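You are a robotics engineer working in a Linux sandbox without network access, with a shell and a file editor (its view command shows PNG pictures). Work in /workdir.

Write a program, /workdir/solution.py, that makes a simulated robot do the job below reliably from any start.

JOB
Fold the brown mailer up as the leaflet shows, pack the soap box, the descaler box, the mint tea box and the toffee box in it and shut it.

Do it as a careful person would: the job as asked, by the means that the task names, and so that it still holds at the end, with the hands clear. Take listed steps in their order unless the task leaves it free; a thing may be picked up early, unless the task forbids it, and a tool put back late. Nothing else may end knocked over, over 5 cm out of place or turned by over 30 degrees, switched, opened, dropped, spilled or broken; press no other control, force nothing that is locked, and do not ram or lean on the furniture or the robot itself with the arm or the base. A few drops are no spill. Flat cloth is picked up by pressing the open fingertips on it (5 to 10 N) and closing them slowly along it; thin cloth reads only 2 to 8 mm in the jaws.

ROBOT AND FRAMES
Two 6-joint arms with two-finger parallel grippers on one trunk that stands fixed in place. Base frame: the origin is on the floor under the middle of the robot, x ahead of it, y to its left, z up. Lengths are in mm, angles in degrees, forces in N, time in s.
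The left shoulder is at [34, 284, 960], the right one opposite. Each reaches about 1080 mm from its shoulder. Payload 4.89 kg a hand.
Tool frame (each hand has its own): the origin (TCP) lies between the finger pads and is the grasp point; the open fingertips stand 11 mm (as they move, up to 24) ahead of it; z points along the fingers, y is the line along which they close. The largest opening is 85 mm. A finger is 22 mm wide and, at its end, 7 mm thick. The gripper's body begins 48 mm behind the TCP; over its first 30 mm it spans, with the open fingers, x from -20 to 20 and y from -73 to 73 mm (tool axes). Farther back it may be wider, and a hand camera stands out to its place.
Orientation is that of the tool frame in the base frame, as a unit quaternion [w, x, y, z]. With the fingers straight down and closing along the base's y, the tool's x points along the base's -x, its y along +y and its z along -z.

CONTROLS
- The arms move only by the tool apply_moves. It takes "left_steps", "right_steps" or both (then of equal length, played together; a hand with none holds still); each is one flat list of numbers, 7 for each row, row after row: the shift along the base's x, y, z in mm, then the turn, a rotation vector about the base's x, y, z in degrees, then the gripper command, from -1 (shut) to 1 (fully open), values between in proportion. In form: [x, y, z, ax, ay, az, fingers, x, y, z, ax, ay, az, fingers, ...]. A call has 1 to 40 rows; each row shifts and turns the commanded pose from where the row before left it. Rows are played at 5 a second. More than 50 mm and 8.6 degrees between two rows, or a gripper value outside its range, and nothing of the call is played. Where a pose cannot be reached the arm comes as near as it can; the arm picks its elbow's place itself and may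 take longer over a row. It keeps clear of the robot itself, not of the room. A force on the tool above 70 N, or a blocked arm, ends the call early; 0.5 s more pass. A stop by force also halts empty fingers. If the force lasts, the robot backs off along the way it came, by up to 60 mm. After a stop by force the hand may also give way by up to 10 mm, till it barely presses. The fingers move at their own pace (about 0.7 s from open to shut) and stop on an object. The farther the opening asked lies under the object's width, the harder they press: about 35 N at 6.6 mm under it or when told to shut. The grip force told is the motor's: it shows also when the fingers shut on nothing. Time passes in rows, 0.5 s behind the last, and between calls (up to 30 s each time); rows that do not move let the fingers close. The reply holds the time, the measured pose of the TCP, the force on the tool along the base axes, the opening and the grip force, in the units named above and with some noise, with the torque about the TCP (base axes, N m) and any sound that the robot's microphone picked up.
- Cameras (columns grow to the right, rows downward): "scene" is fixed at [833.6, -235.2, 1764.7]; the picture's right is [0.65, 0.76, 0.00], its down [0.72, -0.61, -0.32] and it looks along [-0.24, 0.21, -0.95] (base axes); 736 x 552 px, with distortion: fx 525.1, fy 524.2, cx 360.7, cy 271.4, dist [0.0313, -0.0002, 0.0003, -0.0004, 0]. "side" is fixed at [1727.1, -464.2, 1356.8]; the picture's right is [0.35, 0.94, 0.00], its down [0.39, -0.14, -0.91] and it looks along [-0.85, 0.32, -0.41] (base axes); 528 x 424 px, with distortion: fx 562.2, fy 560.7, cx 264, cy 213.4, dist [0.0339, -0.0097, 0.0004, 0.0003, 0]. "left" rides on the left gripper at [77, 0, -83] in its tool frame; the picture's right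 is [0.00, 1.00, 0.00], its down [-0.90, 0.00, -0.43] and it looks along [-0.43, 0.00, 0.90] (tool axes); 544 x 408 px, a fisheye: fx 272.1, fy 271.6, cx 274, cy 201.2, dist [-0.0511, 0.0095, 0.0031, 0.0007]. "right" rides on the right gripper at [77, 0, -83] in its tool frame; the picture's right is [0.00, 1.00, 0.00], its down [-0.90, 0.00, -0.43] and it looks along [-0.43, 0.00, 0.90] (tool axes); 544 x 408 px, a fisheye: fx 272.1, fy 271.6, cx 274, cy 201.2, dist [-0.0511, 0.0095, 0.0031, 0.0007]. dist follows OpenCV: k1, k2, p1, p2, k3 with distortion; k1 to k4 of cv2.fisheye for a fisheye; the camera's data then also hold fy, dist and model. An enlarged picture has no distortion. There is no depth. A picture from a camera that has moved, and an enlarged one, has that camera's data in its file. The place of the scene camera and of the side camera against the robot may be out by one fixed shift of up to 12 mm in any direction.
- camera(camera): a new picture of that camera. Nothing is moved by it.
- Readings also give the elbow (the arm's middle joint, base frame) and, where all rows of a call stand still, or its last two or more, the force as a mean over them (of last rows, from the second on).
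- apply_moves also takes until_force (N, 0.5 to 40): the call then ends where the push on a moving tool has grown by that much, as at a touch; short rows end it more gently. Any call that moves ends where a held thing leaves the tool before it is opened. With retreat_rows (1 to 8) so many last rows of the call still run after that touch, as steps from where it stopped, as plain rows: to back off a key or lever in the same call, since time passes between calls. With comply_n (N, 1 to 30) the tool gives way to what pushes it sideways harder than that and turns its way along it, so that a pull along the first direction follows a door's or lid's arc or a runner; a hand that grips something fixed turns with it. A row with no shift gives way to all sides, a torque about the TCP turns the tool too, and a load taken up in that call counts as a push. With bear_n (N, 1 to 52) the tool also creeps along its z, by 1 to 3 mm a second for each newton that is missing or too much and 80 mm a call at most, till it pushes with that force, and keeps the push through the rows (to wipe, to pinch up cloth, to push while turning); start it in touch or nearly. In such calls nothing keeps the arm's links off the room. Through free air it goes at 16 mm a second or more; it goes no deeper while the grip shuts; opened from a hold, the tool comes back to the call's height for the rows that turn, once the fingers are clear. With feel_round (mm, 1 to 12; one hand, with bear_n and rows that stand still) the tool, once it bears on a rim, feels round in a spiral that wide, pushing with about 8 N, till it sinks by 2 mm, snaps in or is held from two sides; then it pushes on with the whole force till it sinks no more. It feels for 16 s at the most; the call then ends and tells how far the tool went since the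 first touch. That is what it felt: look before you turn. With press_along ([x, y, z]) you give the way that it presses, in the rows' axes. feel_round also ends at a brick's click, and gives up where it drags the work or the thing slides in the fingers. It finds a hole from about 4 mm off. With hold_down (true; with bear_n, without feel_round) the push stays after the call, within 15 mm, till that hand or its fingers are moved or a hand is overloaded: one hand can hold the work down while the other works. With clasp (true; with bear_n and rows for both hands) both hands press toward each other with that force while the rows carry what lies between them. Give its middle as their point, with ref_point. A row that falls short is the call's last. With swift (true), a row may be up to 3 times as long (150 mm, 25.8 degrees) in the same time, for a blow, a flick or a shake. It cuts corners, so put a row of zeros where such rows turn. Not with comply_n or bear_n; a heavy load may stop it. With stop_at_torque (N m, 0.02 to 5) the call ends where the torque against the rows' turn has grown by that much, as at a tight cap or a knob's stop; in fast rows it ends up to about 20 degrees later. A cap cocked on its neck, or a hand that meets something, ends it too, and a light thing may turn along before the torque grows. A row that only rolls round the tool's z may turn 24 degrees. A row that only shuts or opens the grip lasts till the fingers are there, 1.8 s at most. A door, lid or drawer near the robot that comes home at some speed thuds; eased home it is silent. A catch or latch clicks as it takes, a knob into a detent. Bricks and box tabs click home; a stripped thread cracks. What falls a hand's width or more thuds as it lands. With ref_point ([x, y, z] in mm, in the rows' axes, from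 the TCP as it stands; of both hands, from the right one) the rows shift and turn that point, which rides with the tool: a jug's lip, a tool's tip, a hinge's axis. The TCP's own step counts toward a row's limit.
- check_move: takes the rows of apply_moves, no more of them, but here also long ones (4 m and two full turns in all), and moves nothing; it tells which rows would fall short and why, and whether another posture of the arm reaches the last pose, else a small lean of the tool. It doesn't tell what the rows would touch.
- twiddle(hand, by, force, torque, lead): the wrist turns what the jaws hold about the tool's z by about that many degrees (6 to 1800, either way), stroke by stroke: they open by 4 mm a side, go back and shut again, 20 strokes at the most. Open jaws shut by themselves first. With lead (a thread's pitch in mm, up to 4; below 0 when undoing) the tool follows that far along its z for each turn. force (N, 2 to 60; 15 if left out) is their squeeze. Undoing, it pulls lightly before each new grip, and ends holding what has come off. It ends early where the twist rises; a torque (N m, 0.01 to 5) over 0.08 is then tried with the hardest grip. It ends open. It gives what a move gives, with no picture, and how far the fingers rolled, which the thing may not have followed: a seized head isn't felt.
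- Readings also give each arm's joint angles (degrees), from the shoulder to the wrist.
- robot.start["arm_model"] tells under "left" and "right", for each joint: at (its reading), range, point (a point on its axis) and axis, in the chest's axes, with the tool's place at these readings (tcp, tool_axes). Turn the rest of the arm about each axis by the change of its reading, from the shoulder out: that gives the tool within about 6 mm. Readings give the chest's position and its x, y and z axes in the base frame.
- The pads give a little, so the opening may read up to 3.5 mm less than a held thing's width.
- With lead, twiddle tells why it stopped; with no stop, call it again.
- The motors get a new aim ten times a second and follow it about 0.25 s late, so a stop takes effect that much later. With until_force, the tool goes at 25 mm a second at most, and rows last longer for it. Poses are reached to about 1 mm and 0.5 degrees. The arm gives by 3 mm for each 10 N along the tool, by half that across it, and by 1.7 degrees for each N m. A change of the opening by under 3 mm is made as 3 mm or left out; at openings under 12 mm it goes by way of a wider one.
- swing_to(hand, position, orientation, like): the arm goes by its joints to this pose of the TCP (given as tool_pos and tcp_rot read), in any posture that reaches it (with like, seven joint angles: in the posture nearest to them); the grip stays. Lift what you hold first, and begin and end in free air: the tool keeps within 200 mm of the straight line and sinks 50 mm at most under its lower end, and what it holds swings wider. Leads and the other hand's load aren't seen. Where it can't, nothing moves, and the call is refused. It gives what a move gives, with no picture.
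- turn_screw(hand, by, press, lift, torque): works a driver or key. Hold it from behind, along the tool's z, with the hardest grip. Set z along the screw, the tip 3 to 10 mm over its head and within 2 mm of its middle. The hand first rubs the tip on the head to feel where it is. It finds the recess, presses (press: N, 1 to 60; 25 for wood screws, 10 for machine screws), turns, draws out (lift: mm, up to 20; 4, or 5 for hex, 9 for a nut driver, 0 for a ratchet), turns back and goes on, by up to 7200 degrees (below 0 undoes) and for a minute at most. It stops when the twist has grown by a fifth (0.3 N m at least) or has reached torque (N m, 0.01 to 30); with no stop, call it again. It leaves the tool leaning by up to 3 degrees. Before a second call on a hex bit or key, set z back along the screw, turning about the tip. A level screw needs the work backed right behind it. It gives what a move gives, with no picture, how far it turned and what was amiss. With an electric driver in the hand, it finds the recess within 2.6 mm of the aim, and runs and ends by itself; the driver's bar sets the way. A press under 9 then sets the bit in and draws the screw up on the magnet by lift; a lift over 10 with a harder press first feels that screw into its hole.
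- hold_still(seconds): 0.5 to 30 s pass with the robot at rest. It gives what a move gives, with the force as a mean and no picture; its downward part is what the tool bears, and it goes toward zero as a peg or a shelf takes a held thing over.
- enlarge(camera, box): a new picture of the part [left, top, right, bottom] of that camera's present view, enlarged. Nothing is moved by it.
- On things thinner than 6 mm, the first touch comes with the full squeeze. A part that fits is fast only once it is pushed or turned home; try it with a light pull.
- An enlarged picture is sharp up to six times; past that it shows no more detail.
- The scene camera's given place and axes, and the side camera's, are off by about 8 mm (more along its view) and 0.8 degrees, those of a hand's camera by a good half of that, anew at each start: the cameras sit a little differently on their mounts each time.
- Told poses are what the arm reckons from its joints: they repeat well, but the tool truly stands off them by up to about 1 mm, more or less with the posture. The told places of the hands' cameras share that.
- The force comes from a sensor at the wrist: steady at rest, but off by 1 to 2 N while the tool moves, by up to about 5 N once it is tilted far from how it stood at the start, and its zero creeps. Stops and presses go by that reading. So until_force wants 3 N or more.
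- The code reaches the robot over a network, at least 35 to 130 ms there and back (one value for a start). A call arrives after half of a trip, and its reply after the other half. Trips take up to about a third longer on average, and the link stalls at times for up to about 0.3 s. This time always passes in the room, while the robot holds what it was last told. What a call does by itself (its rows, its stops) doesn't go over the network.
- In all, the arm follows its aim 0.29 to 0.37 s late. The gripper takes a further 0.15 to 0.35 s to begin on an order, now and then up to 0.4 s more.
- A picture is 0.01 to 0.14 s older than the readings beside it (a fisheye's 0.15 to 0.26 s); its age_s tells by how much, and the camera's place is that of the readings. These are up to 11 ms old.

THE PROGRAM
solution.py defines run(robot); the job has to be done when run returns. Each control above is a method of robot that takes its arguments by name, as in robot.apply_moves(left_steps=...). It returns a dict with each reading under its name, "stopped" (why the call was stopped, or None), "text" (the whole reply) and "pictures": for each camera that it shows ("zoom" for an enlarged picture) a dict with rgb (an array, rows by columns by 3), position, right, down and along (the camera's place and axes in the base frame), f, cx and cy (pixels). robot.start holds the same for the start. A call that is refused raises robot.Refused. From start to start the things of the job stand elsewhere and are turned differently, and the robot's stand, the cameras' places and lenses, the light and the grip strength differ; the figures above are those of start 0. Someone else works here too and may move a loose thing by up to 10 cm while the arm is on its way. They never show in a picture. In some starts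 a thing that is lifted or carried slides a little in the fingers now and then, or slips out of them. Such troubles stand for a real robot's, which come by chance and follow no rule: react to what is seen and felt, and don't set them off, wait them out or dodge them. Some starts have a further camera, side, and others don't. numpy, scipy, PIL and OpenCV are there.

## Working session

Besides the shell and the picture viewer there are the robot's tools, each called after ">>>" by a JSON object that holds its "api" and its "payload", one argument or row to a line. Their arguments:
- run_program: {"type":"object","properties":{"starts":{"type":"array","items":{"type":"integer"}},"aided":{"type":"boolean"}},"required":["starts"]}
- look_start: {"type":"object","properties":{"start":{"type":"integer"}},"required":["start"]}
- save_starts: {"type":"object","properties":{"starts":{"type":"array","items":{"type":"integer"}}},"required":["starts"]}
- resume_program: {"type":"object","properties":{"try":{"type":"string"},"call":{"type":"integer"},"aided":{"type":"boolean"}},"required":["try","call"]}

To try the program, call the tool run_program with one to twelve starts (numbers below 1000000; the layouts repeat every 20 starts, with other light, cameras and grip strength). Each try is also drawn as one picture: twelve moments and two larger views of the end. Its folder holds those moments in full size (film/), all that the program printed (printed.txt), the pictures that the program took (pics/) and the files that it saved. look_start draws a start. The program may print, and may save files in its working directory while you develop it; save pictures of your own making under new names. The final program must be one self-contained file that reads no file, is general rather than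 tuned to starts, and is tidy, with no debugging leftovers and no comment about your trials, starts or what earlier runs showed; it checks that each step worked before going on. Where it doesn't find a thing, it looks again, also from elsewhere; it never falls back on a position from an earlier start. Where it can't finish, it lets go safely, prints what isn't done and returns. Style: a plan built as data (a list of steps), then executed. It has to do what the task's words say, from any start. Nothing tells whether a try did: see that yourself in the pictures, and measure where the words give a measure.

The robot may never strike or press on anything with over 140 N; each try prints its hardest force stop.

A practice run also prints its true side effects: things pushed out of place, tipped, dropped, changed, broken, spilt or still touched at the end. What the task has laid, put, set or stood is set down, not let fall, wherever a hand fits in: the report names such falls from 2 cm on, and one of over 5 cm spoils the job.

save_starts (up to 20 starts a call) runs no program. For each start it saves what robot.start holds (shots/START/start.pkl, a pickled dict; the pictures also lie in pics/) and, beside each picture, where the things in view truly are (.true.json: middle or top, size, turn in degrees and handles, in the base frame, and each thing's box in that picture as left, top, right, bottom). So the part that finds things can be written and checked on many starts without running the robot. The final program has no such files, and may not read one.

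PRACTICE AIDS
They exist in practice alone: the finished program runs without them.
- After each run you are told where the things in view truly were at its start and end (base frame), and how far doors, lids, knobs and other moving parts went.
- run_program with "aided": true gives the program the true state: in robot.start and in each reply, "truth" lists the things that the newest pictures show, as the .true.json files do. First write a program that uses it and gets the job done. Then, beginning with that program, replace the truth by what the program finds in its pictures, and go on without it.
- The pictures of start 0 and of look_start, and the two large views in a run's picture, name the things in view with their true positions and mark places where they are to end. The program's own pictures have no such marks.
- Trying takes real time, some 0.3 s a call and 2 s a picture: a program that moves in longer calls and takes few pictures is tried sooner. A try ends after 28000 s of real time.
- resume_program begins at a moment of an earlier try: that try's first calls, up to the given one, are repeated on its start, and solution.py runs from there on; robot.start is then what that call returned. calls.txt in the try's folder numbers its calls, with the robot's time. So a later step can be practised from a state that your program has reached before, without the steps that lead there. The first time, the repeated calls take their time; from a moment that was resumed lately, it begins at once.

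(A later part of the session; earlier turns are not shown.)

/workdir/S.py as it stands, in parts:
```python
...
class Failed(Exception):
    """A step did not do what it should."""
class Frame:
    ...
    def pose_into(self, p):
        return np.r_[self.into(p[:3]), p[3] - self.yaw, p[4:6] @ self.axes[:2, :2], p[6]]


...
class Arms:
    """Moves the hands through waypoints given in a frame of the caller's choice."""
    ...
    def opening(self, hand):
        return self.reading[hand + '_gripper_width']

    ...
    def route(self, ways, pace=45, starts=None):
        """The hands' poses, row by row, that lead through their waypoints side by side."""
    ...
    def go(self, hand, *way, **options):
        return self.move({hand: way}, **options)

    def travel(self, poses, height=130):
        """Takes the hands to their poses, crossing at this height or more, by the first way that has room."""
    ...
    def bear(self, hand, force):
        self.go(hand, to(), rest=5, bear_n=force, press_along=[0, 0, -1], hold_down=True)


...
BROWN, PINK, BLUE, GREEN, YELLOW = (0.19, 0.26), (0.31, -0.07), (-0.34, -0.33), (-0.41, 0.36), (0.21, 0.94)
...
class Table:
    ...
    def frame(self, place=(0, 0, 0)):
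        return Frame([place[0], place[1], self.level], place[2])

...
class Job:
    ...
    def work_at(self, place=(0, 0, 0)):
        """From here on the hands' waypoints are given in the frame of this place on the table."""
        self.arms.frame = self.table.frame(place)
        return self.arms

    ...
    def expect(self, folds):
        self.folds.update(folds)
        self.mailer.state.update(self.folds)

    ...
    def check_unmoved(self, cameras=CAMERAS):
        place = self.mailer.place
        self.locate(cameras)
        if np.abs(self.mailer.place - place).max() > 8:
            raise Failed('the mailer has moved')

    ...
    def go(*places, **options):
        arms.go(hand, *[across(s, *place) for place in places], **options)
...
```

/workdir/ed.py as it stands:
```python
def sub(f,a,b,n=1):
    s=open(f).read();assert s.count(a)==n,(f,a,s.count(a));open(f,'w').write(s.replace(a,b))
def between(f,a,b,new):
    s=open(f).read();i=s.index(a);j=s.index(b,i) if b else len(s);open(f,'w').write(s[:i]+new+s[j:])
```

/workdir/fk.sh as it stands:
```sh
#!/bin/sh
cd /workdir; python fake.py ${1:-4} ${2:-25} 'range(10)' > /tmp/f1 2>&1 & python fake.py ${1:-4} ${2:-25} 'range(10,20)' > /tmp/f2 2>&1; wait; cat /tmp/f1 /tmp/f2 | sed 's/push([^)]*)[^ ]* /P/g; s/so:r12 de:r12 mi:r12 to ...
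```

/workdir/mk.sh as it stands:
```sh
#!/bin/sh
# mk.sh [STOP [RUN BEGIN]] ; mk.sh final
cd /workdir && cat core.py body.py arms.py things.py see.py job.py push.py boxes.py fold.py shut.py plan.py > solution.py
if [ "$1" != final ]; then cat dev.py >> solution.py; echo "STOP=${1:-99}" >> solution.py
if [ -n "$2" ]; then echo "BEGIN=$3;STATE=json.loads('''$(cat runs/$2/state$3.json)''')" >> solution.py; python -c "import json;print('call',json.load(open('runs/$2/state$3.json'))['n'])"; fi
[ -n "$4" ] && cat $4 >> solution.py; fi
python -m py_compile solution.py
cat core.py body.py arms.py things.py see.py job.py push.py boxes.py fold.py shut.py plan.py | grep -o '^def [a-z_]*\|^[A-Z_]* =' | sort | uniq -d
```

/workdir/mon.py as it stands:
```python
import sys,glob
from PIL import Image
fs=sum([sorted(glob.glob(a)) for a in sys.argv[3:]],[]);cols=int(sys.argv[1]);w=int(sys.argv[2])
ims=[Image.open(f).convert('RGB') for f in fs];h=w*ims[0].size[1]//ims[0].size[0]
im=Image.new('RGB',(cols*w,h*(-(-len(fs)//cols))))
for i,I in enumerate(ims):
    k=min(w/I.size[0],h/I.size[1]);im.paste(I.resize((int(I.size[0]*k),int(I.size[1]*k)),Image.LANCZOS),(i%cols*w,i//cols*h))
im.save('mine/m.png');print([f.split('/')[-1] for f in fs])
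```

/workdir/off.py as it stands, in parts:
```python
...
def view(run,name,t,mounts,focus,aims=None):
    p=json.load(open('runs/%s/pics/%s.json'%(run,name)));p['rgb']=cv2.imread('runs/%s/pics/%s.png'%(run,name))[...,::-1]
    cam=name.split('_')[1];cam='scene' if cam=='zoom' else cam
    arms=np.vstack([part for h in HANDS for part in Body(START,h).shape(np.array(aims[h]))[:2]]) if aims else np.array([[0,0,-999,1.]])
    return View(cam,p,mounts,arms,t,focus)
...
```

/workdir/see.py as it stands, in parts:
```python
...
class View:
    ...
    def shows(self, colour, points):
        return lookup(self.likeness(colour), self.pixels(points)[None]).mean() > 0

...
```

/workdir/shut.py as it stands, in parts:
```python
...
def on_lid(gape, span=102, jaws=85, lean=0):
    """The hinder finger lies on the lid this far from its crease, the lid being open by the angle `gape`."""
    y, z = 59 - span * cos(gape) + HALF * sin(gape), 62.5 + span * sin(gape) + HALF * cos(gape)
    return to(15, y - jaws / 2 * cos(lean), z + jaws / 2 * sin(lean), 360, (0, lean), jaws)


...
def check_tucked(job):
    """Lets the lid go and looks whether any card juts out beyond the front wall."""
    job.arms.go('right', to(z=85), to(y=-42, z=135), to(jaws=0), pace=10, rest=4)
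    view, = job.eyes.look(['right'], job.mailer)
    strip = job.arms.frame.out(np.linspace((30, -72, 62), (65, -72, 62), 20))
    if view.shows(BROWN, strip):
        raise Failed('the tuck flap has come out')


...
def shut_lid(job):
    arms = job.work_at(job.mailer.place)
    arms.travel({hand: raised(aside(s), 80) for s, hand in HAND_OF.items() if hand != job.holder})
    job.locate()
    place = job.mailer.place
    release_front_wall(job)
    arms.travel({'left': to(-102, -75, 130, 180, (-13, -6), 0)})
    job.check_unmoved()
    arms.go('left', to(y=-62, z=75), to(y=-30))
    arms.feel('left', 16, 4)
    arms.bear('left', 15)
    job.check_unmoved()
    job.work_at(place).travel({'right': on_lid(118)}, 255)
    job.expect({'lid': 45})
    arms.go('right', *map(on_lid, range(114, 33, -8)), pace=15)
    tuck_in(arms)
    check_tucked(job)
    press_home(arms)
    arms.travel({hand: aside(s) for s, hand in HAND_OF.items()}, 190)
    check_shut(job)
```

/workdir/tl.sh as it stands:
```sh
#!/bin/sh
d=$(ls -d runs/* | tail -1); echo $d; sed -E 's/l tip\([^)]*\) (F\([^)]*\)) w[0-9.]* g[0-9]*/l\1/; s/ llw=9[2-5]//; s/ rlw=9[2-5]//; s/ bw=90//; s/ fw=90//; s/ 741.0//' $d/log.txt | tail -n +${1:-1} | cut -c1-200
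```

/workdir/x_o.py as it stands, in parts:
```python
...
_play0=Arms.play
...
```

```bash
cd /workdir; for n in 130 131; do sed -n '/^19 pack/,$p' runs/058_start$n/log.txt | cut -c1-150 | head -62; echo; done; ls runs/058_start130/pics | grep png | tail -32 | tr '\n' ' '
```

```text
19 pack the toffee box  #415 t740
   #418 toffee r 53/53 (381 -178 80) err(1.1 0.2 -0.4) z=0.8/-0.8
   #421 toffee r 52/52 (381 -178 80) err(0.5 0.3 -0.3) z=-0.5/-0.8
   #428 mailer sr 218/228 (597 -134 -90) err(0.7 0.1 -0.5)
   #428 toffee r 18/18 (483 -161 -90) err(-1.4 -0.3 0.4) z=35.2/34.2
   #430 feel r 22.5 open 65.9
   #436 toffee r 55/55 (576 -171 -89) err(1.3 1.2 0.7) z=0.5/2.2
20 bend the lid's right wing  #436 t776
   #441 mailer slr 232/246 (597 -134 -90) err(0.7 -0.1 -0.6)
   #446 mailer slr 310/344 (596 -134 -90) err(0.2 -0.1 -0.6)
   #452 mailer slr 232/257 (597 -135 -90) err(0.8 -0.7 0.3)
   #461 mailer slr 234/266 (597 -135 -90) err(0.8 -0.5 0.3)
   #461 mailer slr 235/267 (597 -135 -90) err(0.8 -0.5 0.3)
   es rlw 1.00/0.13 true 93.6
21 bend the lid's left wing  #461 t814
   #470 mailer slr 260/269 (596 -134 -90) err(0.2 -0.7 -0.8)
   #479 mailer slr 244/255 (596 -134 -90) err(0.2 -1.0 -0.9)
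   es llw 0.91/0.07 true 95.6
22 bend the tuck flap  #479 t850
   #488 mailer slr 228/254 (597 -135 -90) err(0.2 -0.9 -0.2)
   #488 mailer slr 233/259 (597 -135 -90) err(0.2 -0.9 -0.3)
   #496 mailer slr 302/323 (597 -136 -90) err(0.1 -0.6 -0.2)
   es tf 1.00/0.81 true 63.9
23 shut the lid  #496 t883
   #501 mailer slr 302/324 (597 -136 -90) err(0.2 -0.7 -0.3)
   #508 mailer slr 334/364 (597 -135 -90) err(0.0 -0.2 -0.4)
   #510 feel l 62.6 open 0.0
   #515 mailer slr 290/339 (597 -135 -90) err(0.2 -0.4 -0.3)
   #515 mailer slr 290/339 (597 -135 -90) err(0.2 -0.4 -0.3)
!! Trying to shut the lid: something keeps the lid from shutting
23 shut the lid  #531 t947
   #536 mailer slr 266/296 (604 -141 -90) err(-0.2 -0.1 -0.5) lid=47/59 tf=67/-42
   #536 mailer slr 267/296 (604 -141 -91) err(-0.3 -0.0 -0.5) lid=42/59 tf=66/-42
   #541 mailer slr 322/363 (603 -142 -90) err(-0.8 -0.5 -0.2) lid=51/57 tf=68/-42
   #541 mailer slr 336/364 (603 -142 -90) err(-0.7 -0.5 -0.3) lid=44/57 tf=67/-42
   #543 feel l 62.1 open 0.0
   #548 mailer slr 290/314 (604 -142 -90) err(-0.4 -0.6 -0.4) lid=47/57 tf=68/-42
   #569 mailer sr 0/359 (604 -142 -90) err(-164.4 162.4 51.6) tilt21 lid=90/92 tf=90/-113
   #569 mailer sr 0/359 (604 -142 -90) err(-164.4 162.4 51.6) tilt21 lid=90/92 tf=90/-113
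   #569 mailer sr 0/233 (328 76 -155) err(-440.0 380.0 -13.0) tilt21 lid=90/92 tf=90/-113
   #569 mailer sr 40/125 (678 305 -86) err(-90.1 609.5 56.4) tilt21 lid=96/92 tf=90/-113
!! Trying to shut the lid: the lid has sprung open
   #574 <heard: thud, thud, thud>
23 shut the lid  #574 t1030
   #576 mailer s 0/168 (604 -142 -90) err(-118.4 236.4 -57.4) lid=50/60 tf=66/-64
   #576 mailer s 0/168 (604 -142 -90) err(-118.4 236.4 -57.4) lid=50/60 tf=66/-64
   #576 mailer s 119/257 (865 504 -179) err(142.9 881.7 33.7) lid=49/60 tf=66/-64
   #579 mailer r 0/123 (604 -142 -90) err(-118.4 236.4 -57.4) lid=50/60 tf=66/-64
   #579 mailer r 0/123 (604 -142 -90) err(-118.4 236.4 -57.4) lid=50/60 tf=66/-64
   #579 mailer r 0/62 (684 36 -20) err(-38.0 414.0 13.0) lid=50/60 tf=66/-64
   #582 mailer r 0/125 (604 -142 -90) err(-118.4 236.4 -57.4) lid=50/60 tf=66/-64
   #582 mailer r 0/125 (604 -142 -90) err(-118.4 236.4 -57.4) lid=50/60 tf=66/-64
   #582 mailer r 0/89 (916 20 -45) err(194.0 398.0 -12.0) lid=50/60 tf=66/-64
   #585 mailer r 0/73 (604 -142 -90) err(-118.4 236.4 -57.4) lid=50/60 tf=66/-64
   #585 mailer r 0/73 (604 -142 -90) err(-118.4 236.4 -57.4) lid=50/60 tf=66/-64
   #585 mailer r 68/104 (889 502 0) err(166.5 879.9 33.2) lid=50/60 tf=66/-64
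!! Trying to shut the lid: there is no room for the arms
23 shut the lid  #588 t1053
!! Trying to shut the lid: there is no room for the arms
!! Not done: shut the lid; draw the hands back
END #590 t1055

19 pack the toffee box  #401 t715
   #404 toffee r 53/53 (420 241 130) err(-0.3 -0.1 -0.3) z=1.3/-0.8
   #407 toffee r 51/51 (420 241 130) err(0.1 0.4 -0.4) z=-0.0/-0.8
   #414 mailer sr 186/200 (598 -133 -89) err(0.5 0.9 -0.3)
   #414 toffee r 19/19 (483 -161 91) err(-0.4 0.1 -0.3) z=35.5/34.2
   #416 feel r 22.4 open 66.0
   #422 toffee r 53/53 (578 -170 -89) err(0.2 0.6 -0.1) z=4.0/2.2
20 bend the lid's right wing  #422 t744
   #427 mailer slr 202/209 (597 -133 -89) err(0.5 0.9 -0.3)
   #432 mailer slr 296/305 (597 -134 -90) err(0.5 0.1 -0.6)
   #438 mailer slr 242/252 (598 -134 -90) err(0.0 0.4 -0.9)
   #447 mailer slr 238/244 (598 -134 -90) err(0.8 0.1 0.0)
   es rlw 1.00/0.02 true 93.8
21 bend the lid's left wing  #447 t782
   #456 mailer slr 249/254 (597 -134 -91) err(0.2 0.9 -0.6)
   #465 mailer slr 219/227 (597 -134 -91) err(0.4 0.7 -0.5)
   es llw 0.93/0.07 true 93.6
22 bend the tuck flap  #465 t818
   #474 mailer slr 233/241 (598 -135 -91) err(0.6 0.5 -0.3)
   #482 mailer slr 285/293 (598 -135 -91) err(0.6 0.6 -0.3) llw=88/94
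   es tf 0.99/0.91 true 63.9
23 shut the lid  #482 t850
   #487 mailer slr 271/276 (598 -135 -91) err(0.5 0.5 -0.3)
   #494 mailer slr 318/324 (597 -135 -91) err(0.4 0.8 -0.3)
   #496 feel l 63.4 open 0.0
   #501 mailer slr 286/291 (598 -136 -91) err(0.5 0.4 -0.3)
   #505 STOP stopped in row 8 (right hand): the held thing left the tool; the commanded pose is now the measured one
!! Trying to shut the lid: the tuck flap has come out
23 shut the lid  #516 t909
   #521 mailer slr 231/282 (587 -137 -97) err(0.4 1.1 0.0) lid=44/84 tf=65/95
   #521 mailer slr 230/279 (587 -137 -97) err(0.4 1.1 -0.0) lid=37/84 tf=65/95
   #526 mailer slr 285/335 (587 -137 -97) err(0.2 0.6 -0.2) lid=43/84 tf=65/95
   #526 mailer slr 284/334 (587 -137 -97) err(0.2 0.6 -0.2) lid=44/84 tf=65/95
   #528 feel l 63.4 open 0.0
   #533 mailer slr 240/290 (588 -137 -97) err(0.7 0.6 -0.3) lid=48/84 tf=65/95
   #533 mailer slr 238/290 (588 -137 -97) err(0.6 0.6 -0.3) lid=48/84 tf=65/95
   #554 mailer sr 351/355 (588 -137 -97) err(-0.2 0.8 -0.1) lid=89/90
24 draw the hands back  #554 t977
!! The mailer is folded, packed and shut.
END #555 t983

536_zoom.png 537_left.png 538_right.png 544_zoom.png 545_left.png 546_right.png 549_zoom.png 550_left.png 551_right.png 557_zoom.png 558_left.png 559_right.png 564_zoom.png 565_left.png 566_right.png 576_right.png 586_zoom.png 587_left.png 588_right.png 591_zoom.png 592_left.png 593_right.png 598_zoom.png 599_left.png 600_right.png 610_right.png 621_zoom.png 622_right.png 629_scene.png 632_right.png 635_right.png 638_right.png 
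```

```bash
cd /workdir && P=runs/058_start130/pics; ls runs/058_start131/pics | grep png | tail -16 | tr '\n' ' '; python mon.py 3 544 $P/564_zoom.png $P/576_right.png $P/588_right.png; sed -n '515,531p' runs/058_start130/calls.txt | cut -c1-170; sed -n '501,514p' runs/058_start131/calls.txt | cut -c1-170
```

```text
549_zoom.png 550_left.png 551_right.png 563_right.png 570_zoom.png 571_left.png 572_right.png 575_zoom.png 576_left.png 577_right.png 582_zoom.png 583_left.png 584_right.png 595_right.png 605_zoom.png 606_right.png ['564_zoom.png', '576_right.png', '588_right.png']
515 901.6 s camera
516 905.2 s apply_moves
517 908.1 s apply_moves
518 910.2 s apply_moves
519 912.5 s apply_moves
520 915.8 s apply_moves
521 919.0 s apply_moves
522 923.6 s apply_moves
523 927.1 s apply_moves
524 928.2 s hold_still
525 928.2 s camera
526 932.6 s apply_moves
527 934.0 s apply_moves
528 939.3 s apply_moves
529 940.6 s apply_moves
530 942.0 s apply_moves
531 947.1 s apply_moves
501 868.7 s camera
502 872.3 s apply_moves
503 875.1 s apply_moves
504 877.2 s apply_moves
505 879.8 s apply_moves
506 880.7 s apply_moves
507 884.0 s apply_moves
508 887.0 s apply_moves
509 891.7 s apply_moves
510 895.2 s apply_moves
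511 896.3 s hold_still
512 896.3 s camera
513 897.8 s apply_moves
514 903.0 s apply_moves
```

View /workdir/mine/m.png

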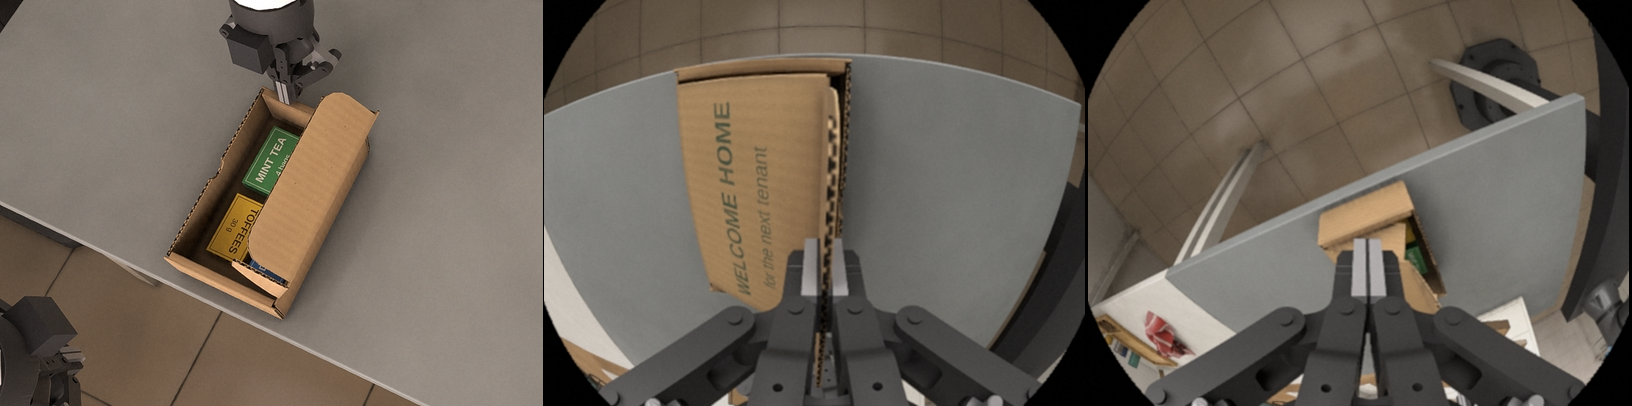

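```bash
cd /workdir && cat x_d.py > x_o.py; cat >> x_o.py <<'F'
def _play(s,paths,**o):
    p=s.frame.pose_into(paths['right'][0]) if 'right' in paths else None
    if p is not None and not o and abs(p[0]-15)<3 and p[2]>100 and p[6]>80 and len(paths['right'])<38:
        for i in range(0,len(paths['right']),3): _play0(s,{h:p[i:i+3] for h,p in paths.items()})
        return True
    return _play0(s,paths,**o)
Arms.play=_play
def press_home(arms): raise Failed('stop here')
def let_go(job): pass
F
./mk.sh 24 058_start130 23 x_o.py
```

```text
call 496
```

>>> {"api": "resume_program", "payload": {
  "try": "058_start130",
  "call": 496,
  "aided": true
}}

```text
start 130: the program ran to its end; ended at 935 s after 58 calls; force stops 0; side effects: welcome flap is still touched; welcome left side is still touched; welcome left roll is still touched; picture: runs/059_start130/film.png
truly, at the start (base frame, mm): brown mailer middle [690.0, -101.0, 741.0], turned -8.0 degrees; soap box middle [282.0, -30.0, 749.0], turned 150.0 degrees; brown mailer inside top [691.0, -97.0, 743.0], turned -8.0 degrees; descaler box middle [472.0, 104.0, 748.0], turned -76.0 degrees; mint tea box middle [867.0, 147.0, 749.0], turned -116.0 degrees; toffee box middle [1005.0, 90.0, 748.0], turned 75.0 degrees; leaflet middle [571.0, 332.0, 873.0], turned 1.0 degrees; brown mailer left front ear middle [558.0, -172.0, 741.0], turned to -0.0 degrees (shut 90.0, open 0.0); brown mailer front wall middle [678.0, -190.0, 741.0], turned to 0.0 degrees (shut 90.0, open 0.0); brown mailer left outer wall middle [562.0, -83.0, 741.0], turned to -0.0 degrees (shut 90.0, open 0.0); brown mailer left wall top middle [529.0, -78.0, 741.0], turned to 0.0 degrees (shut 90.0, open 0.0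); brown mailer left inner wall middle [496.0, -74.0, 741.0], turned to 0.0 degrees (shut 90.0, open 0.0); brown mailer right front ear middle [798.0, -205.0, 741.0], turned to -0.0 degrees (shut 90.0, open 0.0); brown mailer left back ear middle [583.0, 3.0, 741.0], turned to 0.0 degrees (shut 90.0, open 0.0); brown mailer tuck flap middle [727.0, 158.0, 741.0], turned to -0.0 degrees (shut 90.0, open 0.0); brown mailer left lid wing middle [607.0, 91.0, 741.0], turned to 0.0 degrees (shut 90.0, open 0.0)
truly, at the end (base frame, mm): brown mailer middle [599.0, -140.0, 742.0], turned -92.0 degrees; soap box middle [629.0, -98.0, 752.0], turned -92.0 degrees; brown mailer inside top [603.0, -140.0, 743.0], turned -92.0 degrees; descaler box middle [622.0, -181.0, 752.0], turned 88.0 degrees; mint tea box middle [579.0, -98.0, 752.0], turned 88.0 degrees; toffee box middle [573.0, -179.0, 752.0], turned -93.0 degrees; brown mailer tuck flap middle [556.0, -139.0, 886.0], turned to -59.6 degrees (shut 90.0, open 0.0); brown mailer left lid wing middle [597.0, -55.0, 812.0], turned to 95.4 degrees (shut 90.0, open 0.0); brown mailer left wall top middle [601.0, -45.0, 802.0], turned to 91.0 degrees (shut 90.0, open 0.0); brown mailer left front ear middle [569.0, -44.0, 771.0], turned to 89.7 degrees (shut 90.0, open 0.0); brown mailer left outer wall middle [602.0, -42.0, 772.0], turned to 90.2 degrees (shut 90.0, open 0.0); brown mailer left inner wall middle [601.0, -49.0, 772.0], turned to 88.3 degrees (shut 90.0, open 0.0); brown mailer lid middle [606.0, -140.0, 831.0], turned to 59.2 degrees (shut 90.0, open 0.0); brown mailer left back ear middle [634.0, -46.0, 770.0], turned to 89.7 degrees (shut 90.0, open 0.0); brown mailer right lid wing middle [592.0, -225.0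, 812.0], turned to 93.3 degrees (shut 90.0, open 0.0); brown mailer front wall middle [540.0, -138.0, 772.0], turned to 89.9 degrees (shut 90.0, open 0.0)
truly, parts that move: brown mailer left front ear turns from 90 (shut) to 0 (open) degrees: -0 at the start, -22.7 to 153.2 on the way, 89.7 at the end; brown mailer front wall turns from 90 (shut) to 0 (open) degrees: 0 at the start, 0 to 144.5 on the way, 89.9 at the end; brown mailer left outer wall turns from 90 (shut) to 0 (open) degrees: -0 at the start, -0.4 to 90.4 on the way, 90.2 at the end; brown mailer left wall top turns from 90 (shut) to 0 (open) degrees: 0 at the start, -0.8 to 98.2 on the way, 91 at the end; brown mailer left inner wall turns from 90 (shut) to 0 (open) degrees: 0 at the start, 0 to 109.2 on the way, 88.3 at the end; brown mailer right front ear turns from 90 (shut) to 0 (open) degrees: -0 at the start, -22.7 to 151.5 on the way, 89.5 at the end; brown mailer left back ear turns from 90 (shut) to 0 (open) degrees: 0 at the start, -22.5 to 147.3 on the way, 89.7 at the end; brown mailer tuck flap turns from 90 (shut) to 0 (open) degrees: -0 at the start, -77 to 115.2 on the way, -59.6 at the end
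Trying to shut the lid: stop here
Not done: shut the lid
```

```bash
cd /workdir; ./tl.sh 11
```

```text
runs/059_start130
   T#519  lF(-2 -5 16) r tip(210.3 -31.1 210.3) F(0 1 0) w0.0 g20 lid=-14 tf=64 llw=96 M(597.0 -135.0 -90.0 0.0)
   #524 mailer slr 287/339 (597 -135 -90) err(0.3 -0.3 -0.3)
   #524 mailer slr 287/339 (597 -135 -90) err(0.3 -0.3 -0.3)
   T#525  lF(-1 -4 15) r tip(15.0 64.7 139.1) F(-0 0 -0) w85.3 g0 lid=-14 tf=64 llw=96 M(597.0 -135.0 -90.0 0.0)
   T#527  lF(-1 -3 14) r tip(14.7 33.4 163.7) F(-1 2 -1) w85.3 g1 lid=-8 tf=64 llw=96 M(597.0 -135.0 -90.0 0.0)
   T#529  lF(-1 -3 14) r tip(15.2 -10.0 160.9) F(0 2 -0) w85.3 g0 lid=14 tf=64 llw=96 M(597.0 -135.0 -90.0 0.0)
   T#531  lF(-6 -7 15) r tip(14.4 -46.0 145.4) F(-0 5 6) w85.6 g0 lid=29 tf=9 llw=96 M(585.0 -137.0 -98.0 0.0)
   T#533  lF(-2 -2 15) r tip(15.3 -66.8 121.8) F(1 2 2) w85.3 g0 lid=49 tf=9 llw=96 M(586.0 -141.0 -98.0 0.0)
   T#535  lF(-2 -0 15) r tip(15.0 -49.1 120.3) F(-0 -4 8) w86.7 g2 lid=50 tf=7 llw=96 M(586.0 -141.0 -98.0 0.0)
   T#537  lF(-2 4 15) r tip(15.8 -33.0 107.0) F(4 -8 8) w86.7 g2 lid=63 tf=-14 M(602.0 -138.0 -90.0 0.0)
   #539 STOP stopped in row 1 (right hand): the held thing left the tool; the commanded pose is now the measured one
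   T#539  lF(-3 3 15) r tip(15.6 -27.1 102.9) F(1 -2 3) w86.4 g2 lid=66 tf=-24 M(610.0 -134.0 -86.0 0.0)
   T#541  lF(-3 4 15) r tip(15.8 -24.9 101.0) F(4 -4 3) w86.7 g3 lid=69 tf=-33 M(610.0 -134.0 -86.0 0.0)
   T#543  lF(-3 3 15) r tip(14.8 -11.2 102.0) F(-1 -3 2) w59.7 g2 lid=80 tf=-77 M(610.0 -134.0 -86.0 0.0)
   T#545  lF(-3 3 15) r tip(15.2 -17.7 73.0) F(1 -3 3) w59.1 g2 lid=92 tf=-75 M(610.0 -134.0 -86.0 0.0)
   T#547  lF(-2 3 15) r tip(15.3 -32.3 65.3) F(0 -2 2) w83.7 g1 lid=84 tf=-45 M(610.0 -134.0 -85.0 0.0)
   T#549  lF(-2 3 15) r tip(15.1 -33.9 66.2) F(1 -1 3) w84.0 g2 lid=88 tf=-47 M(610.0 -134.0 -85.0 0.0)
   T#551  lF(-0 1 16) r tip(14.9 -39.9 146.6) F(0 3 -0) w3.2 g20 lid=59 tf=-60 M(599.0 -140.0 742.0 -92.0 0.0)
!! Trying to shut the lid: stop here
!! Not done: shut the lid
END #554 t935
```

```bash
cd /workdir; P=runs/059_start130/pics; L=$(ls $P/*_right.png | tail -15 | head -6); python mon.py 3 544 $L
```

```text
['578_right.png', '580_right.png', '582_right.png', '584_right.png', '586_right.png', '588_right.png']
```

View /workdir/mine/m.png

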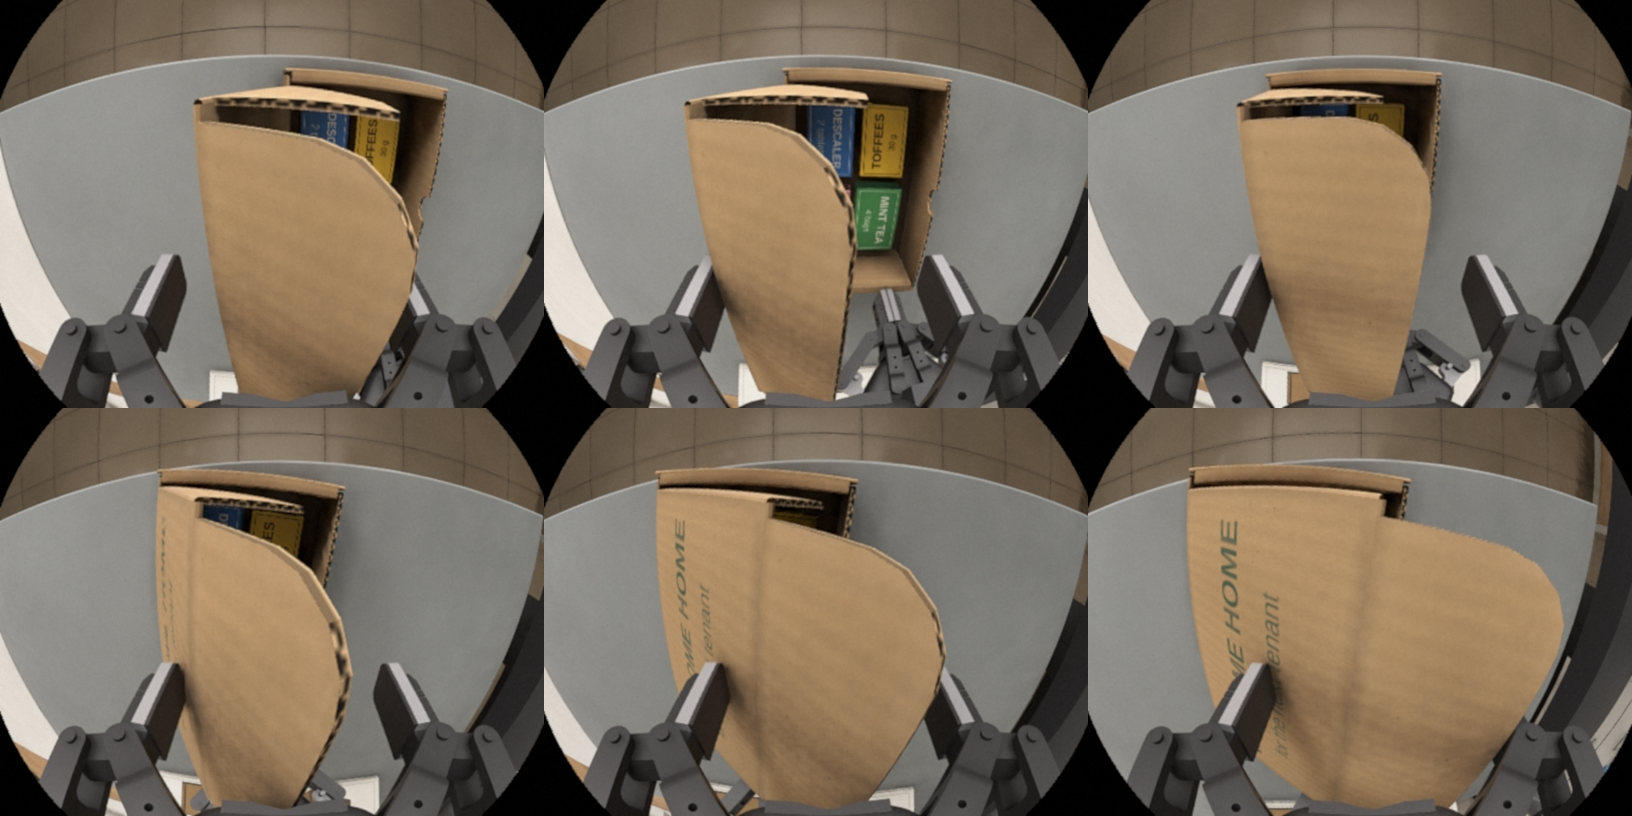

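```bash
cd /workdir && cat x_d.py > x_o.py; cat >> x_o.py <<'F'
TRACE_CAMS=['right','left']
def _play(s,paths,**o):
    p=s.frame.pose_into(paths['right'][0]) if 'right' in paths else None
    if p is not None and not o and abs(p[0]-15)<3 and p[2]>100 and p[6]>80 and len(paths['right'])<38:
        _play0(s,{'right':paths['right'][:5]})
        for g in range(78,49,-3): _play0(s,s.route({'right':[on_lid(g)]}))
        raise Failed('stop')
    return _play0(s,paths,**o)
Arms.play=_play
def let_go(job): pass
F
./mk.sh 24 058_start130 23 x_o.py
```

```text
call 496
```

>>> {"api": "resume_program", "payload": {
  "try": "058_start130",
  "call": 496,
  "aided": true
}}

```text
start 130: the program ran to its end; ended at 920 s after 71 calls; force stops 0; side effects: welcome lid is still touched; welcome left side is still touched; welcome left roll is still touched; picture: runs/060_start130/film.png
truly, at the start (base frame, mm): brown mailer middle [690.0, -101.0, 741.0], turned -8.0 degrees; soap box middle [282.0, -30.0, 749.0], turned 150.0 degrees; brown mailer inside top [691.0, -97.0, 743.0], turned -8.0 degrees; descaler box middle [472.0, 104.0, 748.0], turned -76.0 degrees; mint tea box middle [867.0, 147.0, 749.0], turned -116.0 degrees; toffee box middle [1005.0, 90.0, 748.0], turned 75.0 degrees; leaflet middle [571.0, 332.0, 873.0], turned 1.0 degrees; brown mailer left front ear middle [558.0, -172.0, 741.0], turned to -0.0 degrees (shut 90.0, open 0.0); brown mailer front wall middle [678.0, -190.0, 741.0], turned to 0.0 degrees (shut 90.0, open 0.0); brown mailer left outer wall middle [562.0, -83.0, 741.0], turned to -0.0 degrees (shut 90.0, open 0.0); brown mailer left wall top middle [529.0, -78.0, 741.0], turned to 0.0 degrees (shut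 90.0, open 0.0); brown mailer left inner wall middle [496.0, -74.0, 741.0], turned to 0.0 degrees (shut 90.0, open 0.0); brown mailer right front ear middle [798.0, -205.0, 741.0], turned to -0.0 degrees (shut 90.0, open 0.0); brown mailer left back ear middle [583.0, 3.0, 741.0], turned to 0.0 degrees (shut 90.0, open 0.0); brown mailer tuck flap middle [727.0, 158.0, 741.0], turned to -0.0 degrees (shut 90.0, open 0.0); brown mailer left lid wing middle [607.0, 91.0, 741.0], turned to 0.0 degrees (shut 90.0, open 0.0)
truly, at the end (base frame, mm): brown mailer middle [596.0, -135.0, 741.0], turned -91.0 degrees; soap box middle [624.0, -93.0, 752.0], turned -92.0 degrees; descaler box middle [621.0, -175.0, 752.0], turned 89.0 degrees; mint tea box middle [576.0, -93.0, 752.0], turned 88.0 degrees; toffee box middle [574.0, -173.0, 751.0], turned -91.0 degrees; brown mailer tuck flap middle [557.0, -134.0, 889.0], turned to 62.6 degrees (shut 90.0, open 0.0); brown mailer left wall top middle [597.0, -40.0, 802.0], turned to 90.9 degrees (shut 90.0, open 0.0); brown mailer left lid wing middle [601.0, -50.0, 835.0], turned to 95.5 degrees (shut 90.0, open 0.0); brown mailer left outer wall middle [597.0, -37.0, 772.0], turned to 90.0 degrees (shut 90.0, open 0.0); brown mailer left inner wall middle [597.0, -44.0, 772.0], turned to 88.4 degrees (shut 90.0, open 0.0); brown mailer lid middle [618.0, -135.0, 848.0], turned to 36.2 degrees (shut 90.0, open 0.0); brown mailer right lid wing middle [599.0, -221.0, 835.0], turned to 93.4 degrees (shut 90.0, open 0.0); brown mailer front wall middle [537.0, -134.0, 772.0], turned to 89.9 degrees (shut 90.0, open 0.0); brown mailer right wall top middle [594.0, -230.0, 803.0], turned to 89.2 degrees (shut 90.0, open 0.0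); brown mailer back wall middle [654.0, -136.0, 772.0], turned to 91.3 degrees (shut 90.0, open 0.0); brown mailer right inner wall middle [594.0, -226.0, 773.0], turned to 90.1 degrees (shut 90.0, open 0.0)
truly, parts that move: brown mailer left front ear turns from 90 (shut) to 0 (open) degrees: -0 at the start, -0 to -0 on the way, -0 at the end; brown mailer front wall turns from 90 (shut) to 0 (open) degrees: 0 at the start, 0 to 89.9 on the way, 89.9 at the end; brown mailer left outer wall turns from 90 (shut) to 0 (open) degrees: -0 at the start, -0 to 90.1 on the way, 90 at the end; brown mailer left wall top turns from 90 (shut) to 0 (open) degrees: 0 at the start, 0 to 90.9 on the way, 90.9 at the end; brown mailer left inner wall turns from 90 (shut) to 0 (open) degrees: 0 at the start, 0 to 88.4 on the way, 88.4 at the end; brown mailer right front ear turns from 90 (shut) to 0 (open) degrees: -0 at the start, -0 to 89.5 on the way, 89.5 at the end; brown mailer left back ear turns from 90 (shut) to 0 (open) degrees: 0 at the start, 0 to 0 on the way, 0 at the end; brown mailer tuck flap turns from 90 (shut) to 0 (open) degrees: -0 at the start, -0 to 63.9 on the way, 62.6 at the end
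Trying to shut the lid: stop
Not done: shut the lid
```

```bash
cd /workdir; ./tl.sh 14
```

```text
runs/060_start130
   T#532  lF(-1 -3 14) r tip(15.0 65.4 138.8) F(0 1 -0) w85.3 g0 lid=-14 tf=64 llw=96 M(597.0 -135.0 -90.0 0.0)
   T#535  lF(-1 -2 14) r tip(15.2 4.3 164.1) F(0 2 -1) w85.3 g1 lid=6 tf=64 llw=96 bw=91 M(597.0 -135.0 -90.0 0.0)
   T#538  lF(-2 -3 15) r tip(14.9 -2.9 162.2) F(-1 2 0) w85.3 g1 lid=10 tf=64 llw=96 bw=91 M(597.0 -135.0 -90.0 0.0)
   T#541  lF(-1 -2 14) r tip(14.8 -8.7 161.2) F(-0 3 -1) w85.3 g1 lid=13 tf=64 llw=96 bw=91 M(597.0 -135.0 -90.0 0.0)
   T#544  lF(-1 -2 14) r tip(15.2 -13.7 160.7) F(0 2 -0) w85.3 g1 lid=16 tf=64 llw=96 bw=91 M(597.0 -135.0 -90.0 0.0)
   T#547  lF(-1 -2 14) r tip(14.9 -19.1 158.5) F(1 3 0) w85.3 g0 lid=18 tf=63 llw=96 bw=91 M(596.0 -135.0 -91.0 0.0)
   T#550  lF(-1 -2 14) r tip(15.0 -23.3 157.0) F(1 3 0) w85.3 g0 lid=21 tf=63 llw=96 bw=91 M(596.0 -135.0 -91.0 0.0)
   T#553  lF(-0 -2 14) r tip(14.8 -28.6 154.7) F(-1 3 1) w85.3 g0 lid=24 tf=63 llw=96 bw=91 M(596.0 -135.0 -91.0 0.0)
   T#556  lF(-1 -2 14) r tip(15.1 -32.9 152.0) F(-1 3 2) w85.3 g1 lid=27 tf=63 llw=96 bw=91 M(596.0 -135.0 -91.0 0.0)
   T#559  lF(-0 -2 14) r tip(15.1 -37.6 149.6) F(1 2 1) w85.3 g1 lid=30 tf=63 llw=96 bw=91 M(596.0 -135.0 -91.0 0.0)
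   T#562  lF(-1 -2 14) r tip(15.0 -42.5 146.6) F(1 3 1) w85.3 g1 lid=33 tf=63 llw=96 bw=91 M(596.0 -135.0 -91.0 0.0)
   T#565  lF(-1 -2 14) r tip(14.9 -47.4 143.2) F(1 2 1) w85.3 g1 lid=36 tf=63 llw=96 bw=91 M(596.0 -135.0 -91.0 0.0)
!! Trying to shut the lid: stop
!! Not done: shut the lid
END #567 t920
```

```bash
cd /workdir && python - <<'E'
from ed import *
sub('shut.py','''    arms.bear('left', 15)
    job.check_unmoved()
    job.work_at(place).travel({'right': on_lid(118)}, 255)
    job.expect({'lid': 45})
    arms.go('right', *map(on_lid, range(114, 33, -8)), pace=15)
''','''    arms.bear('left', 12)
    arms.bear('left', 25)
    job.check_unmoved()
    swing = [on_lid(gape, lean=max(gape - 58, 0) / 2) for gape in range(118, 33, -6)]
    job.work_at(place).travel({'right': swing[0]}, 255)
    job.expect({'lid': 45})
    arms.go('right', *swing, pace=6)
''')
sub('shut.py','''    """Lets the lid go and looks whether any card juts out beyond the front wall."""''','''    """Lets the lid go; no card may then rise between the fingers or jut out beyond the front wall."""''')
sub('shut.py',"    if view.shows(BROWN, strip):","    if job.arms.opening('right') > 1 or view.shows(BROWN, strip):")
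sub('shut.py',"HAND_OF.items()}, 190)","HAND_OF.items()}, 210)")
E
./fk.sh 20 25 2>&1 | cut -c1-150 | tr '\n' ';'; cat x_d.py > x_o.py; echo "ATTEMPTS=2" >> x_o.py; ./mk.sh 24 058_start130 23 x_o.py
```

```text
0 3s cpu0  FAIL bend the lid's right wing: there is no room for the arms [('bend_wing', 10), ('hold_front_wall', 29), ('travel', 119), ('move', 77)];1 3s cpu0  FAIL bend the lid's right wing: there is no room for the arms [('bend_wing', 10), ('hold_front_wall', 29), ('travel', 119), ('move', 77)];2 4s cpu0  FAIL bend the lid's right wing: there is no room for the arms [('bend_wing', 10), ('hold_front_wall', 29), ('travel', 119), ('move', 77)];3 146s cpu1  FAIL shut the lid: the tuck flap has come out [('shut_lid', 105), ('check_tucked', 64)];4 3s cpu0  FAIL bend the lid's right wing: there is no room for the arms [('bend_wing', 10), ('hold_front_wall', 29), ('travel', 119), ('move', 77)];5 4s cpu0  FAIL bend the lid's right wing: there is no room for the arms [('bend_wing', 10), ('hold_front_wall', 29), ('travel', 119), ('move', 77)];6 3s cpu0  FAIL bend the lid's right wing: there is no room for the arms [('bend_wing', 10), ('hold_front_wall', 29), ('travel', 119), ('move', 77)];7 148s cpu1  FAIL shut the lid: the tuck flap has come out [('shut_lid', 105), ('check_tucked', 64)];8 9s cpu0  FAIL bend the lid's right wing: there is no room for the arms [('bend_wing', 10), ('hold_front_wall', 32), ('move', 77)];9 148s cpu1  FAIL shut the lid: the tuck flap has come out [('shut_lid', 105), ('check_tucked', 64)];10 3s cpu0  FAIL bend the lid's right wing: there is no room for the arms [('bend_wing', 10), ('hold_front_wall', 29), ('travel', 119), ('move', 77)];11 4s cpu0  FAIL bend the lid's right wing: there is no room for the arms [('bend_wing', 10), ('hold_front_wall',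 29), ('travel', 119), ('move', 77)];12 147s cpu1  [21:-7] FAIL shut the lid: the tuck flap has come out [('shut_lid', 105), ('check_tucked', 64)];13 148s cpu1  FAIL shut the lid: the tuck flap has come out [('shut_lid', 105), ('check_tucked', 64)];14 148s cpu1  [20:-6] FAIL shut the lid: the tuck flap has come out [('shut_lid', 105), ('check_tucked', 64)];15 3s cpu0  FAIL bend the lid's right wing: there is no room for the arms [('bend_wing', 10), ('hold_front_wall', 29), ('travel', 119), ('move', 77)];16 3s cpu0  FAIL bend the lid's right wing: there is no room for the arms [('bend_wing', 10), ('hold_front_wall', 29), ('travel', 119), ('move', 77)];17 3s cpu0  FAIL bend the lid's right wing: there is no room for the arms [('bend_wing', 10), ('hold_front_wall', 29), ('travel', 119), ('move', 77)];18 148s cpu1  [20:-2] FAIL shut the lid: the tuck flap has come out [('shut_lid', 105), ('check_tucked', 64)];19 3s cpu0  FAIL bend the lid's right wing: there is no room for the arms [('bend_wing', 10), ('hold_front_wall', 29), ('travel', 119), ('move', 77)];call 496
```

>>> {"api": "resume_program", "payload": {
  "try": "058_start130",
  "call": 496,
  "aided": true
}}

```text
start 130: the program ran to its end; ended at 963 s after 70 calls; force stops 0; side effects: none; picture: runs/061_start130/film.png
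truly, at the start (base frame, mm): brown mailer middle [690.0, -101.0, 741.0], turned -8.0 degrees; soap box middle [282.0, -30.0, 749.0], turned 150.0 degrees; brown mailer inside top [691.0, -97.0, 743.0], turned -8.0 degrees; descaler box middle [472.0, 104.0, 748.0], turned -76.0 degrees; mint tea box middle [867.0, 147.0, 749.0], turned -116.0 degrees; toffee box middle [1005.0, 90.0, 748.0], turned 75.0 degrees; leaflet middle [571.0, 332.0, 873.0], turned 1.0 degrees; brown mailer left front ear middle [558.0, -172.0, 741.0], turned to -0.0 degrees (shut 90.0, open 0.0); brown mailer front wall middle [678.0, -190.0, 741.0], turned to 0.0 degrees (shut 90.0, open 0.0); brown mailer left outer wall middle [562.0, -83.0, 741.0], turned to -0.0 degrees (shut 90.0, open 0.0); brown mailer left wall top middle [529.0, -78.0, 741.0], turned to 0.0 degrees (shut 90.0, open 0.0); brown mailer left inner wall middle [496.0, -74.0, 741.0], turned to 0.0 degrees (shut 90.0, open 0.0); brown mailer right front ear middle [798.0, -205.0, 741.0], turned to -0.0 degrees (shut 90.0, open 0.0); brown mailer left back ear middle [583.0, 3.0, 741.0], turned to 0.0 degrees (shut 90.0, open 0.0); brown mailer tuck flap middle [727.0, 158.0, 741.0], turned to -0.0 degrees (shut 90.0, open 0.0); brown mailer left lid wing middle [607.0, 91.0, 741.0], turned to 0.0 degrees (shut 90.0, open 0.0)
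truly, at the end (base frame, mm): brown mailer middle [594.0, -136.0, 741.0], turned -92.0 degrees; soap box middle [624.0, -95.0, 752.0], turned -93.0 degrees; descaler box middle [619.0, -176.0, 751.0], turned 88.0 degrees; brown mailer right back ear middle [623.0, -232.0, 770.0], turned to 89.5 degrees (shut 90.0, open 0.0); brown mailer left wall top middle [598.0, -41.0, 802.0], turned to 91.0 degrees (shut 90.0, open 0.0); brown mailer right wall top middle [591.0, -231.0, 803.0], turned to 89.1 degrees (shut 90.0, open 0.0); brown mailer left outer wall middle [598.0, -38.0, 772.0], turned to 89.5 degrees (shut 90.0, open 0.0); brown mailer right outer wall middle [591.0, -235.0, 772.0], turned to 89.5 degrees (shut 90.0, open 0.0); brown mailer left inner wall middle [598.0, -45.0, 772.0], turned to 88.3 degrees (shut 90.0, open 0.0); brown mailer left lid wing middle [597.0, -51.0, 779.0], turned to 95.4 degrees (shut 90.0, open 0.0); brown mailer right inner wall middle [591.0, -227.0, 773.0], turned to 90.2 degrees (shut 90.0, open 0.0); brown mailer right lid wing middle [591.0, -222.0, 779.0], turned to 93.4 degrees (shut 90.0, open 0.0); brown mailer back wall middle [653.0, -138.0, 772.0], turned to 91.1 degrees (shut 90.0, open 0.0); brown mailer lid middle [595.0, -136.0, 802.0], turned to 89.8 degrees (shut 90.0, open 0.0); brown mailer tuck flap middle [538.0, -134.0, 774.0], turned to 89.8 degrees (shut 90.0, open 0.0); brown mailer front wall middle [535.0, -134.0, 772.0], turned to 89.2 degrees (shut 90.0, open 0.0)
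truly, parts that move: brown mailer left front ear turns from 90 (shut) to 0 (open) degrees: -0 at the start, -0 to -0 on the way, -0 at the end; brown mailer front wall turns from 90 (shut) to 0 (open) degrees: 0 at the start, 0 to 89.9 on the way, 89.2 at the end; brown mailer left outer wall turns from 90 (shut) to 0 (open) degrees: -0 at the start, -0 to 90.4 on the way, 89.5 at the end; brown mailer left wall top turns from 90 (shut) to 0 (open) degrees: 0 at the start, 0 to 91 on the way, 91 at the end; brown mailer left inner wall turns from 90 (shut) to 0 (open) degrees: 0 at the start, 0 to 88.4 on the way, 88.3 at the end; brown mailer right front ear turns from 90 (shut) to 0 (open) degrees: -0 at the start, -0 to 89.5 on the way, 89.5 at the end; brown mailer left back ear turns from 90 (shut) to 0 (open) degrees: 0 at the start, 0 to 0 on the way, 0 at the end; brown mailer tuck flap turns from 90 (shut) to 0 (open) degrees: -0 at the start, -0 to 119.1 on the way, 89.8 at the end
The mailer is folded, packed and shut.
```

```bash
cd /workdir; ./tl.sh 10
```

```text
runs/061_start130
   #518 feel l 62.6 open 0.0
   T#519  lF(-1 -1 11) r tip(210.2 -31.0 209.9) F(0 1 -0) w0.0 g20 lid=-14 tf=64 llw=96 M(597.0 -135.0 -90.0 0.0)
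   T#521  lF(0 -4 25) r tip(210.3 -31.2 210.1) F(0 1 -0) w0.0 g20 lid=-14 tf=64 llw=96 M(597.0 -135.0 -90.0 0.0)
   #526 mailer slr 290/336 (597 -135 -90) err(0.2 -0.4 -0.3)
   #526 mailer slr 288/333 (597 -135 -90) err(0.2 -0.4 -0.3)
   T#527  lF(-1 -4 25) r tip(15.3 63.9 161.5) F(0 2 -2) w85.3 g0 lid=-14 tf=64 llw=96 M(597.0 -135.0 -90.0 0.0)
   T#529  lF(-1 -4 25) r tip(15.5 -67.0 121.7) F(-1 2 2) w85.3 g1 lid=52 tf=60 llw=96 M(594.0 -136.0 -92.0 0.0)
   T#531  lF(-1 -3 25) r tip(15.2 -25.4 101.6) F(-0 -0 2) w86.4 g2 lid=51 tf=76 llw=96 bw=91 M(594.0 -136.0 -92.0 0.0)
   #533 STOP stopped in row 7 (right hand): the held thing left the tool; the commanded pose is now the measured one
   T#533  lF(-1 -2 25) r tip(15.2 -13.1 103.9) F(0 -1 2) w59.1 g3 lid=52 tf=117 llw=96 M(594.0 -136.0 -92.0 0.0)
   T#535  lF(-1 -2 24) r tip(15.0 -12.6 94.6) F(0 -2 3) w59.1 g3 lid=53 tf=119 llw=96 M(594.0 -136.0 -92.0 0.0)
   T#537  lF(-0 -2 24) r tip(15.0 -12.6 94.5) F(-1 -2 2) w59.1 g3 lid=52 tf=119 llw=96 M(594.0 -136.0 -92.0 0.0)
   T#539  lF(-0 -2 25) r tip(14.5 -17.9 74.3) F(-0 -2 3) w59.9 g3 lid=67 tf=119 llw=96 bw=91 M(594.0 -136.0 -92.0 0.0)
   T#541  lF(-1 -2 24) r tip(14.7 -30.8 66.5) F(1 4 4) w85.3 g0 lid=70 tf=103 llw=96 bw=91 fw=89 M(594.0 -136.0 -92.0 0.0)
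   T#543  lF(-1 -2 24) r tip(14.7 -34.6 65.9) F(1 1 3) w85.3 g0 lid=86 tf=93 llw=96 bw=91 fw=89 M(594.0 -136.0 -92.0 0.0)
   T#545  lF(-1 -2 24) r tip(14.8 -41.0 147.0) F(-0 0 -2) w0.0 g21 lid=86 tf=93 llw=96 bw=91 fw=89 M(594.0 -136.0 -92.0 0.0)
   T#549  lF(-1 -2 24) r tip(14.8 -41.4 62.0) F(0 1 2) w0.0 g15 lid=90 tf=90 llw=96 bw=91 fw=89 M(594.0 -136.0 -92.0 0.0)
   T#551  lF(-1 -2 24) r tip(15.5 -41.5 62.3) F(0 1 -0) w0.0 g20 lid=90 tf=90 llw=96 bw=91 fw=89 M(594.0 -136.0 -92.0 0.0)
   T#553  lF(-1 -1 24) r tip(15.5 -41.3 62.5) F(-0 1 -0) w0.0 g20 lid=90 tf=90 llw=96 bw=91 fw=89 M(594.0 -136.0 -92.0 0.0)
   T#555  lF(-1 -1 24) r tip(15.5 -41.3 62.5) F(0 1 -0) w0.0 g20 lid=90 tf=90 llw=96 bw=91 fw=89 M(594.0 -136.0 -92.0 0.0)
   T#558  lF(-1 -1 24) r tip(15.4 -41.4 84.4) F(-0 0 -1) w0.0 g20 lid=90 tf=90 bw=91 fw=89 M(594.0 -136.0 -92.0 0.0)
   T#560  lF(-0 1 0) r tip(209.9 -30.4 130.3) F(0 1 -0) w0.0 g20 lid=90 tf=90 bw=91 fw=89 M(594.0 -136.0 -92.0 0.0)
   T#562  lF(-0 0 -0) r tip(149.6 130.5 69.9) F(1 3 -2) w0.0 g20 lid=90 tf=90 bw=91 fw=89 M(594.0 -136.0 -92.0 0.0)
   #566 mailer sr 380/383 (595 -136 -92) err(0.7 -0.3 -0.3) lid=90/90
!! The mailer is folded, packed and shut.
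END #566 t963
```

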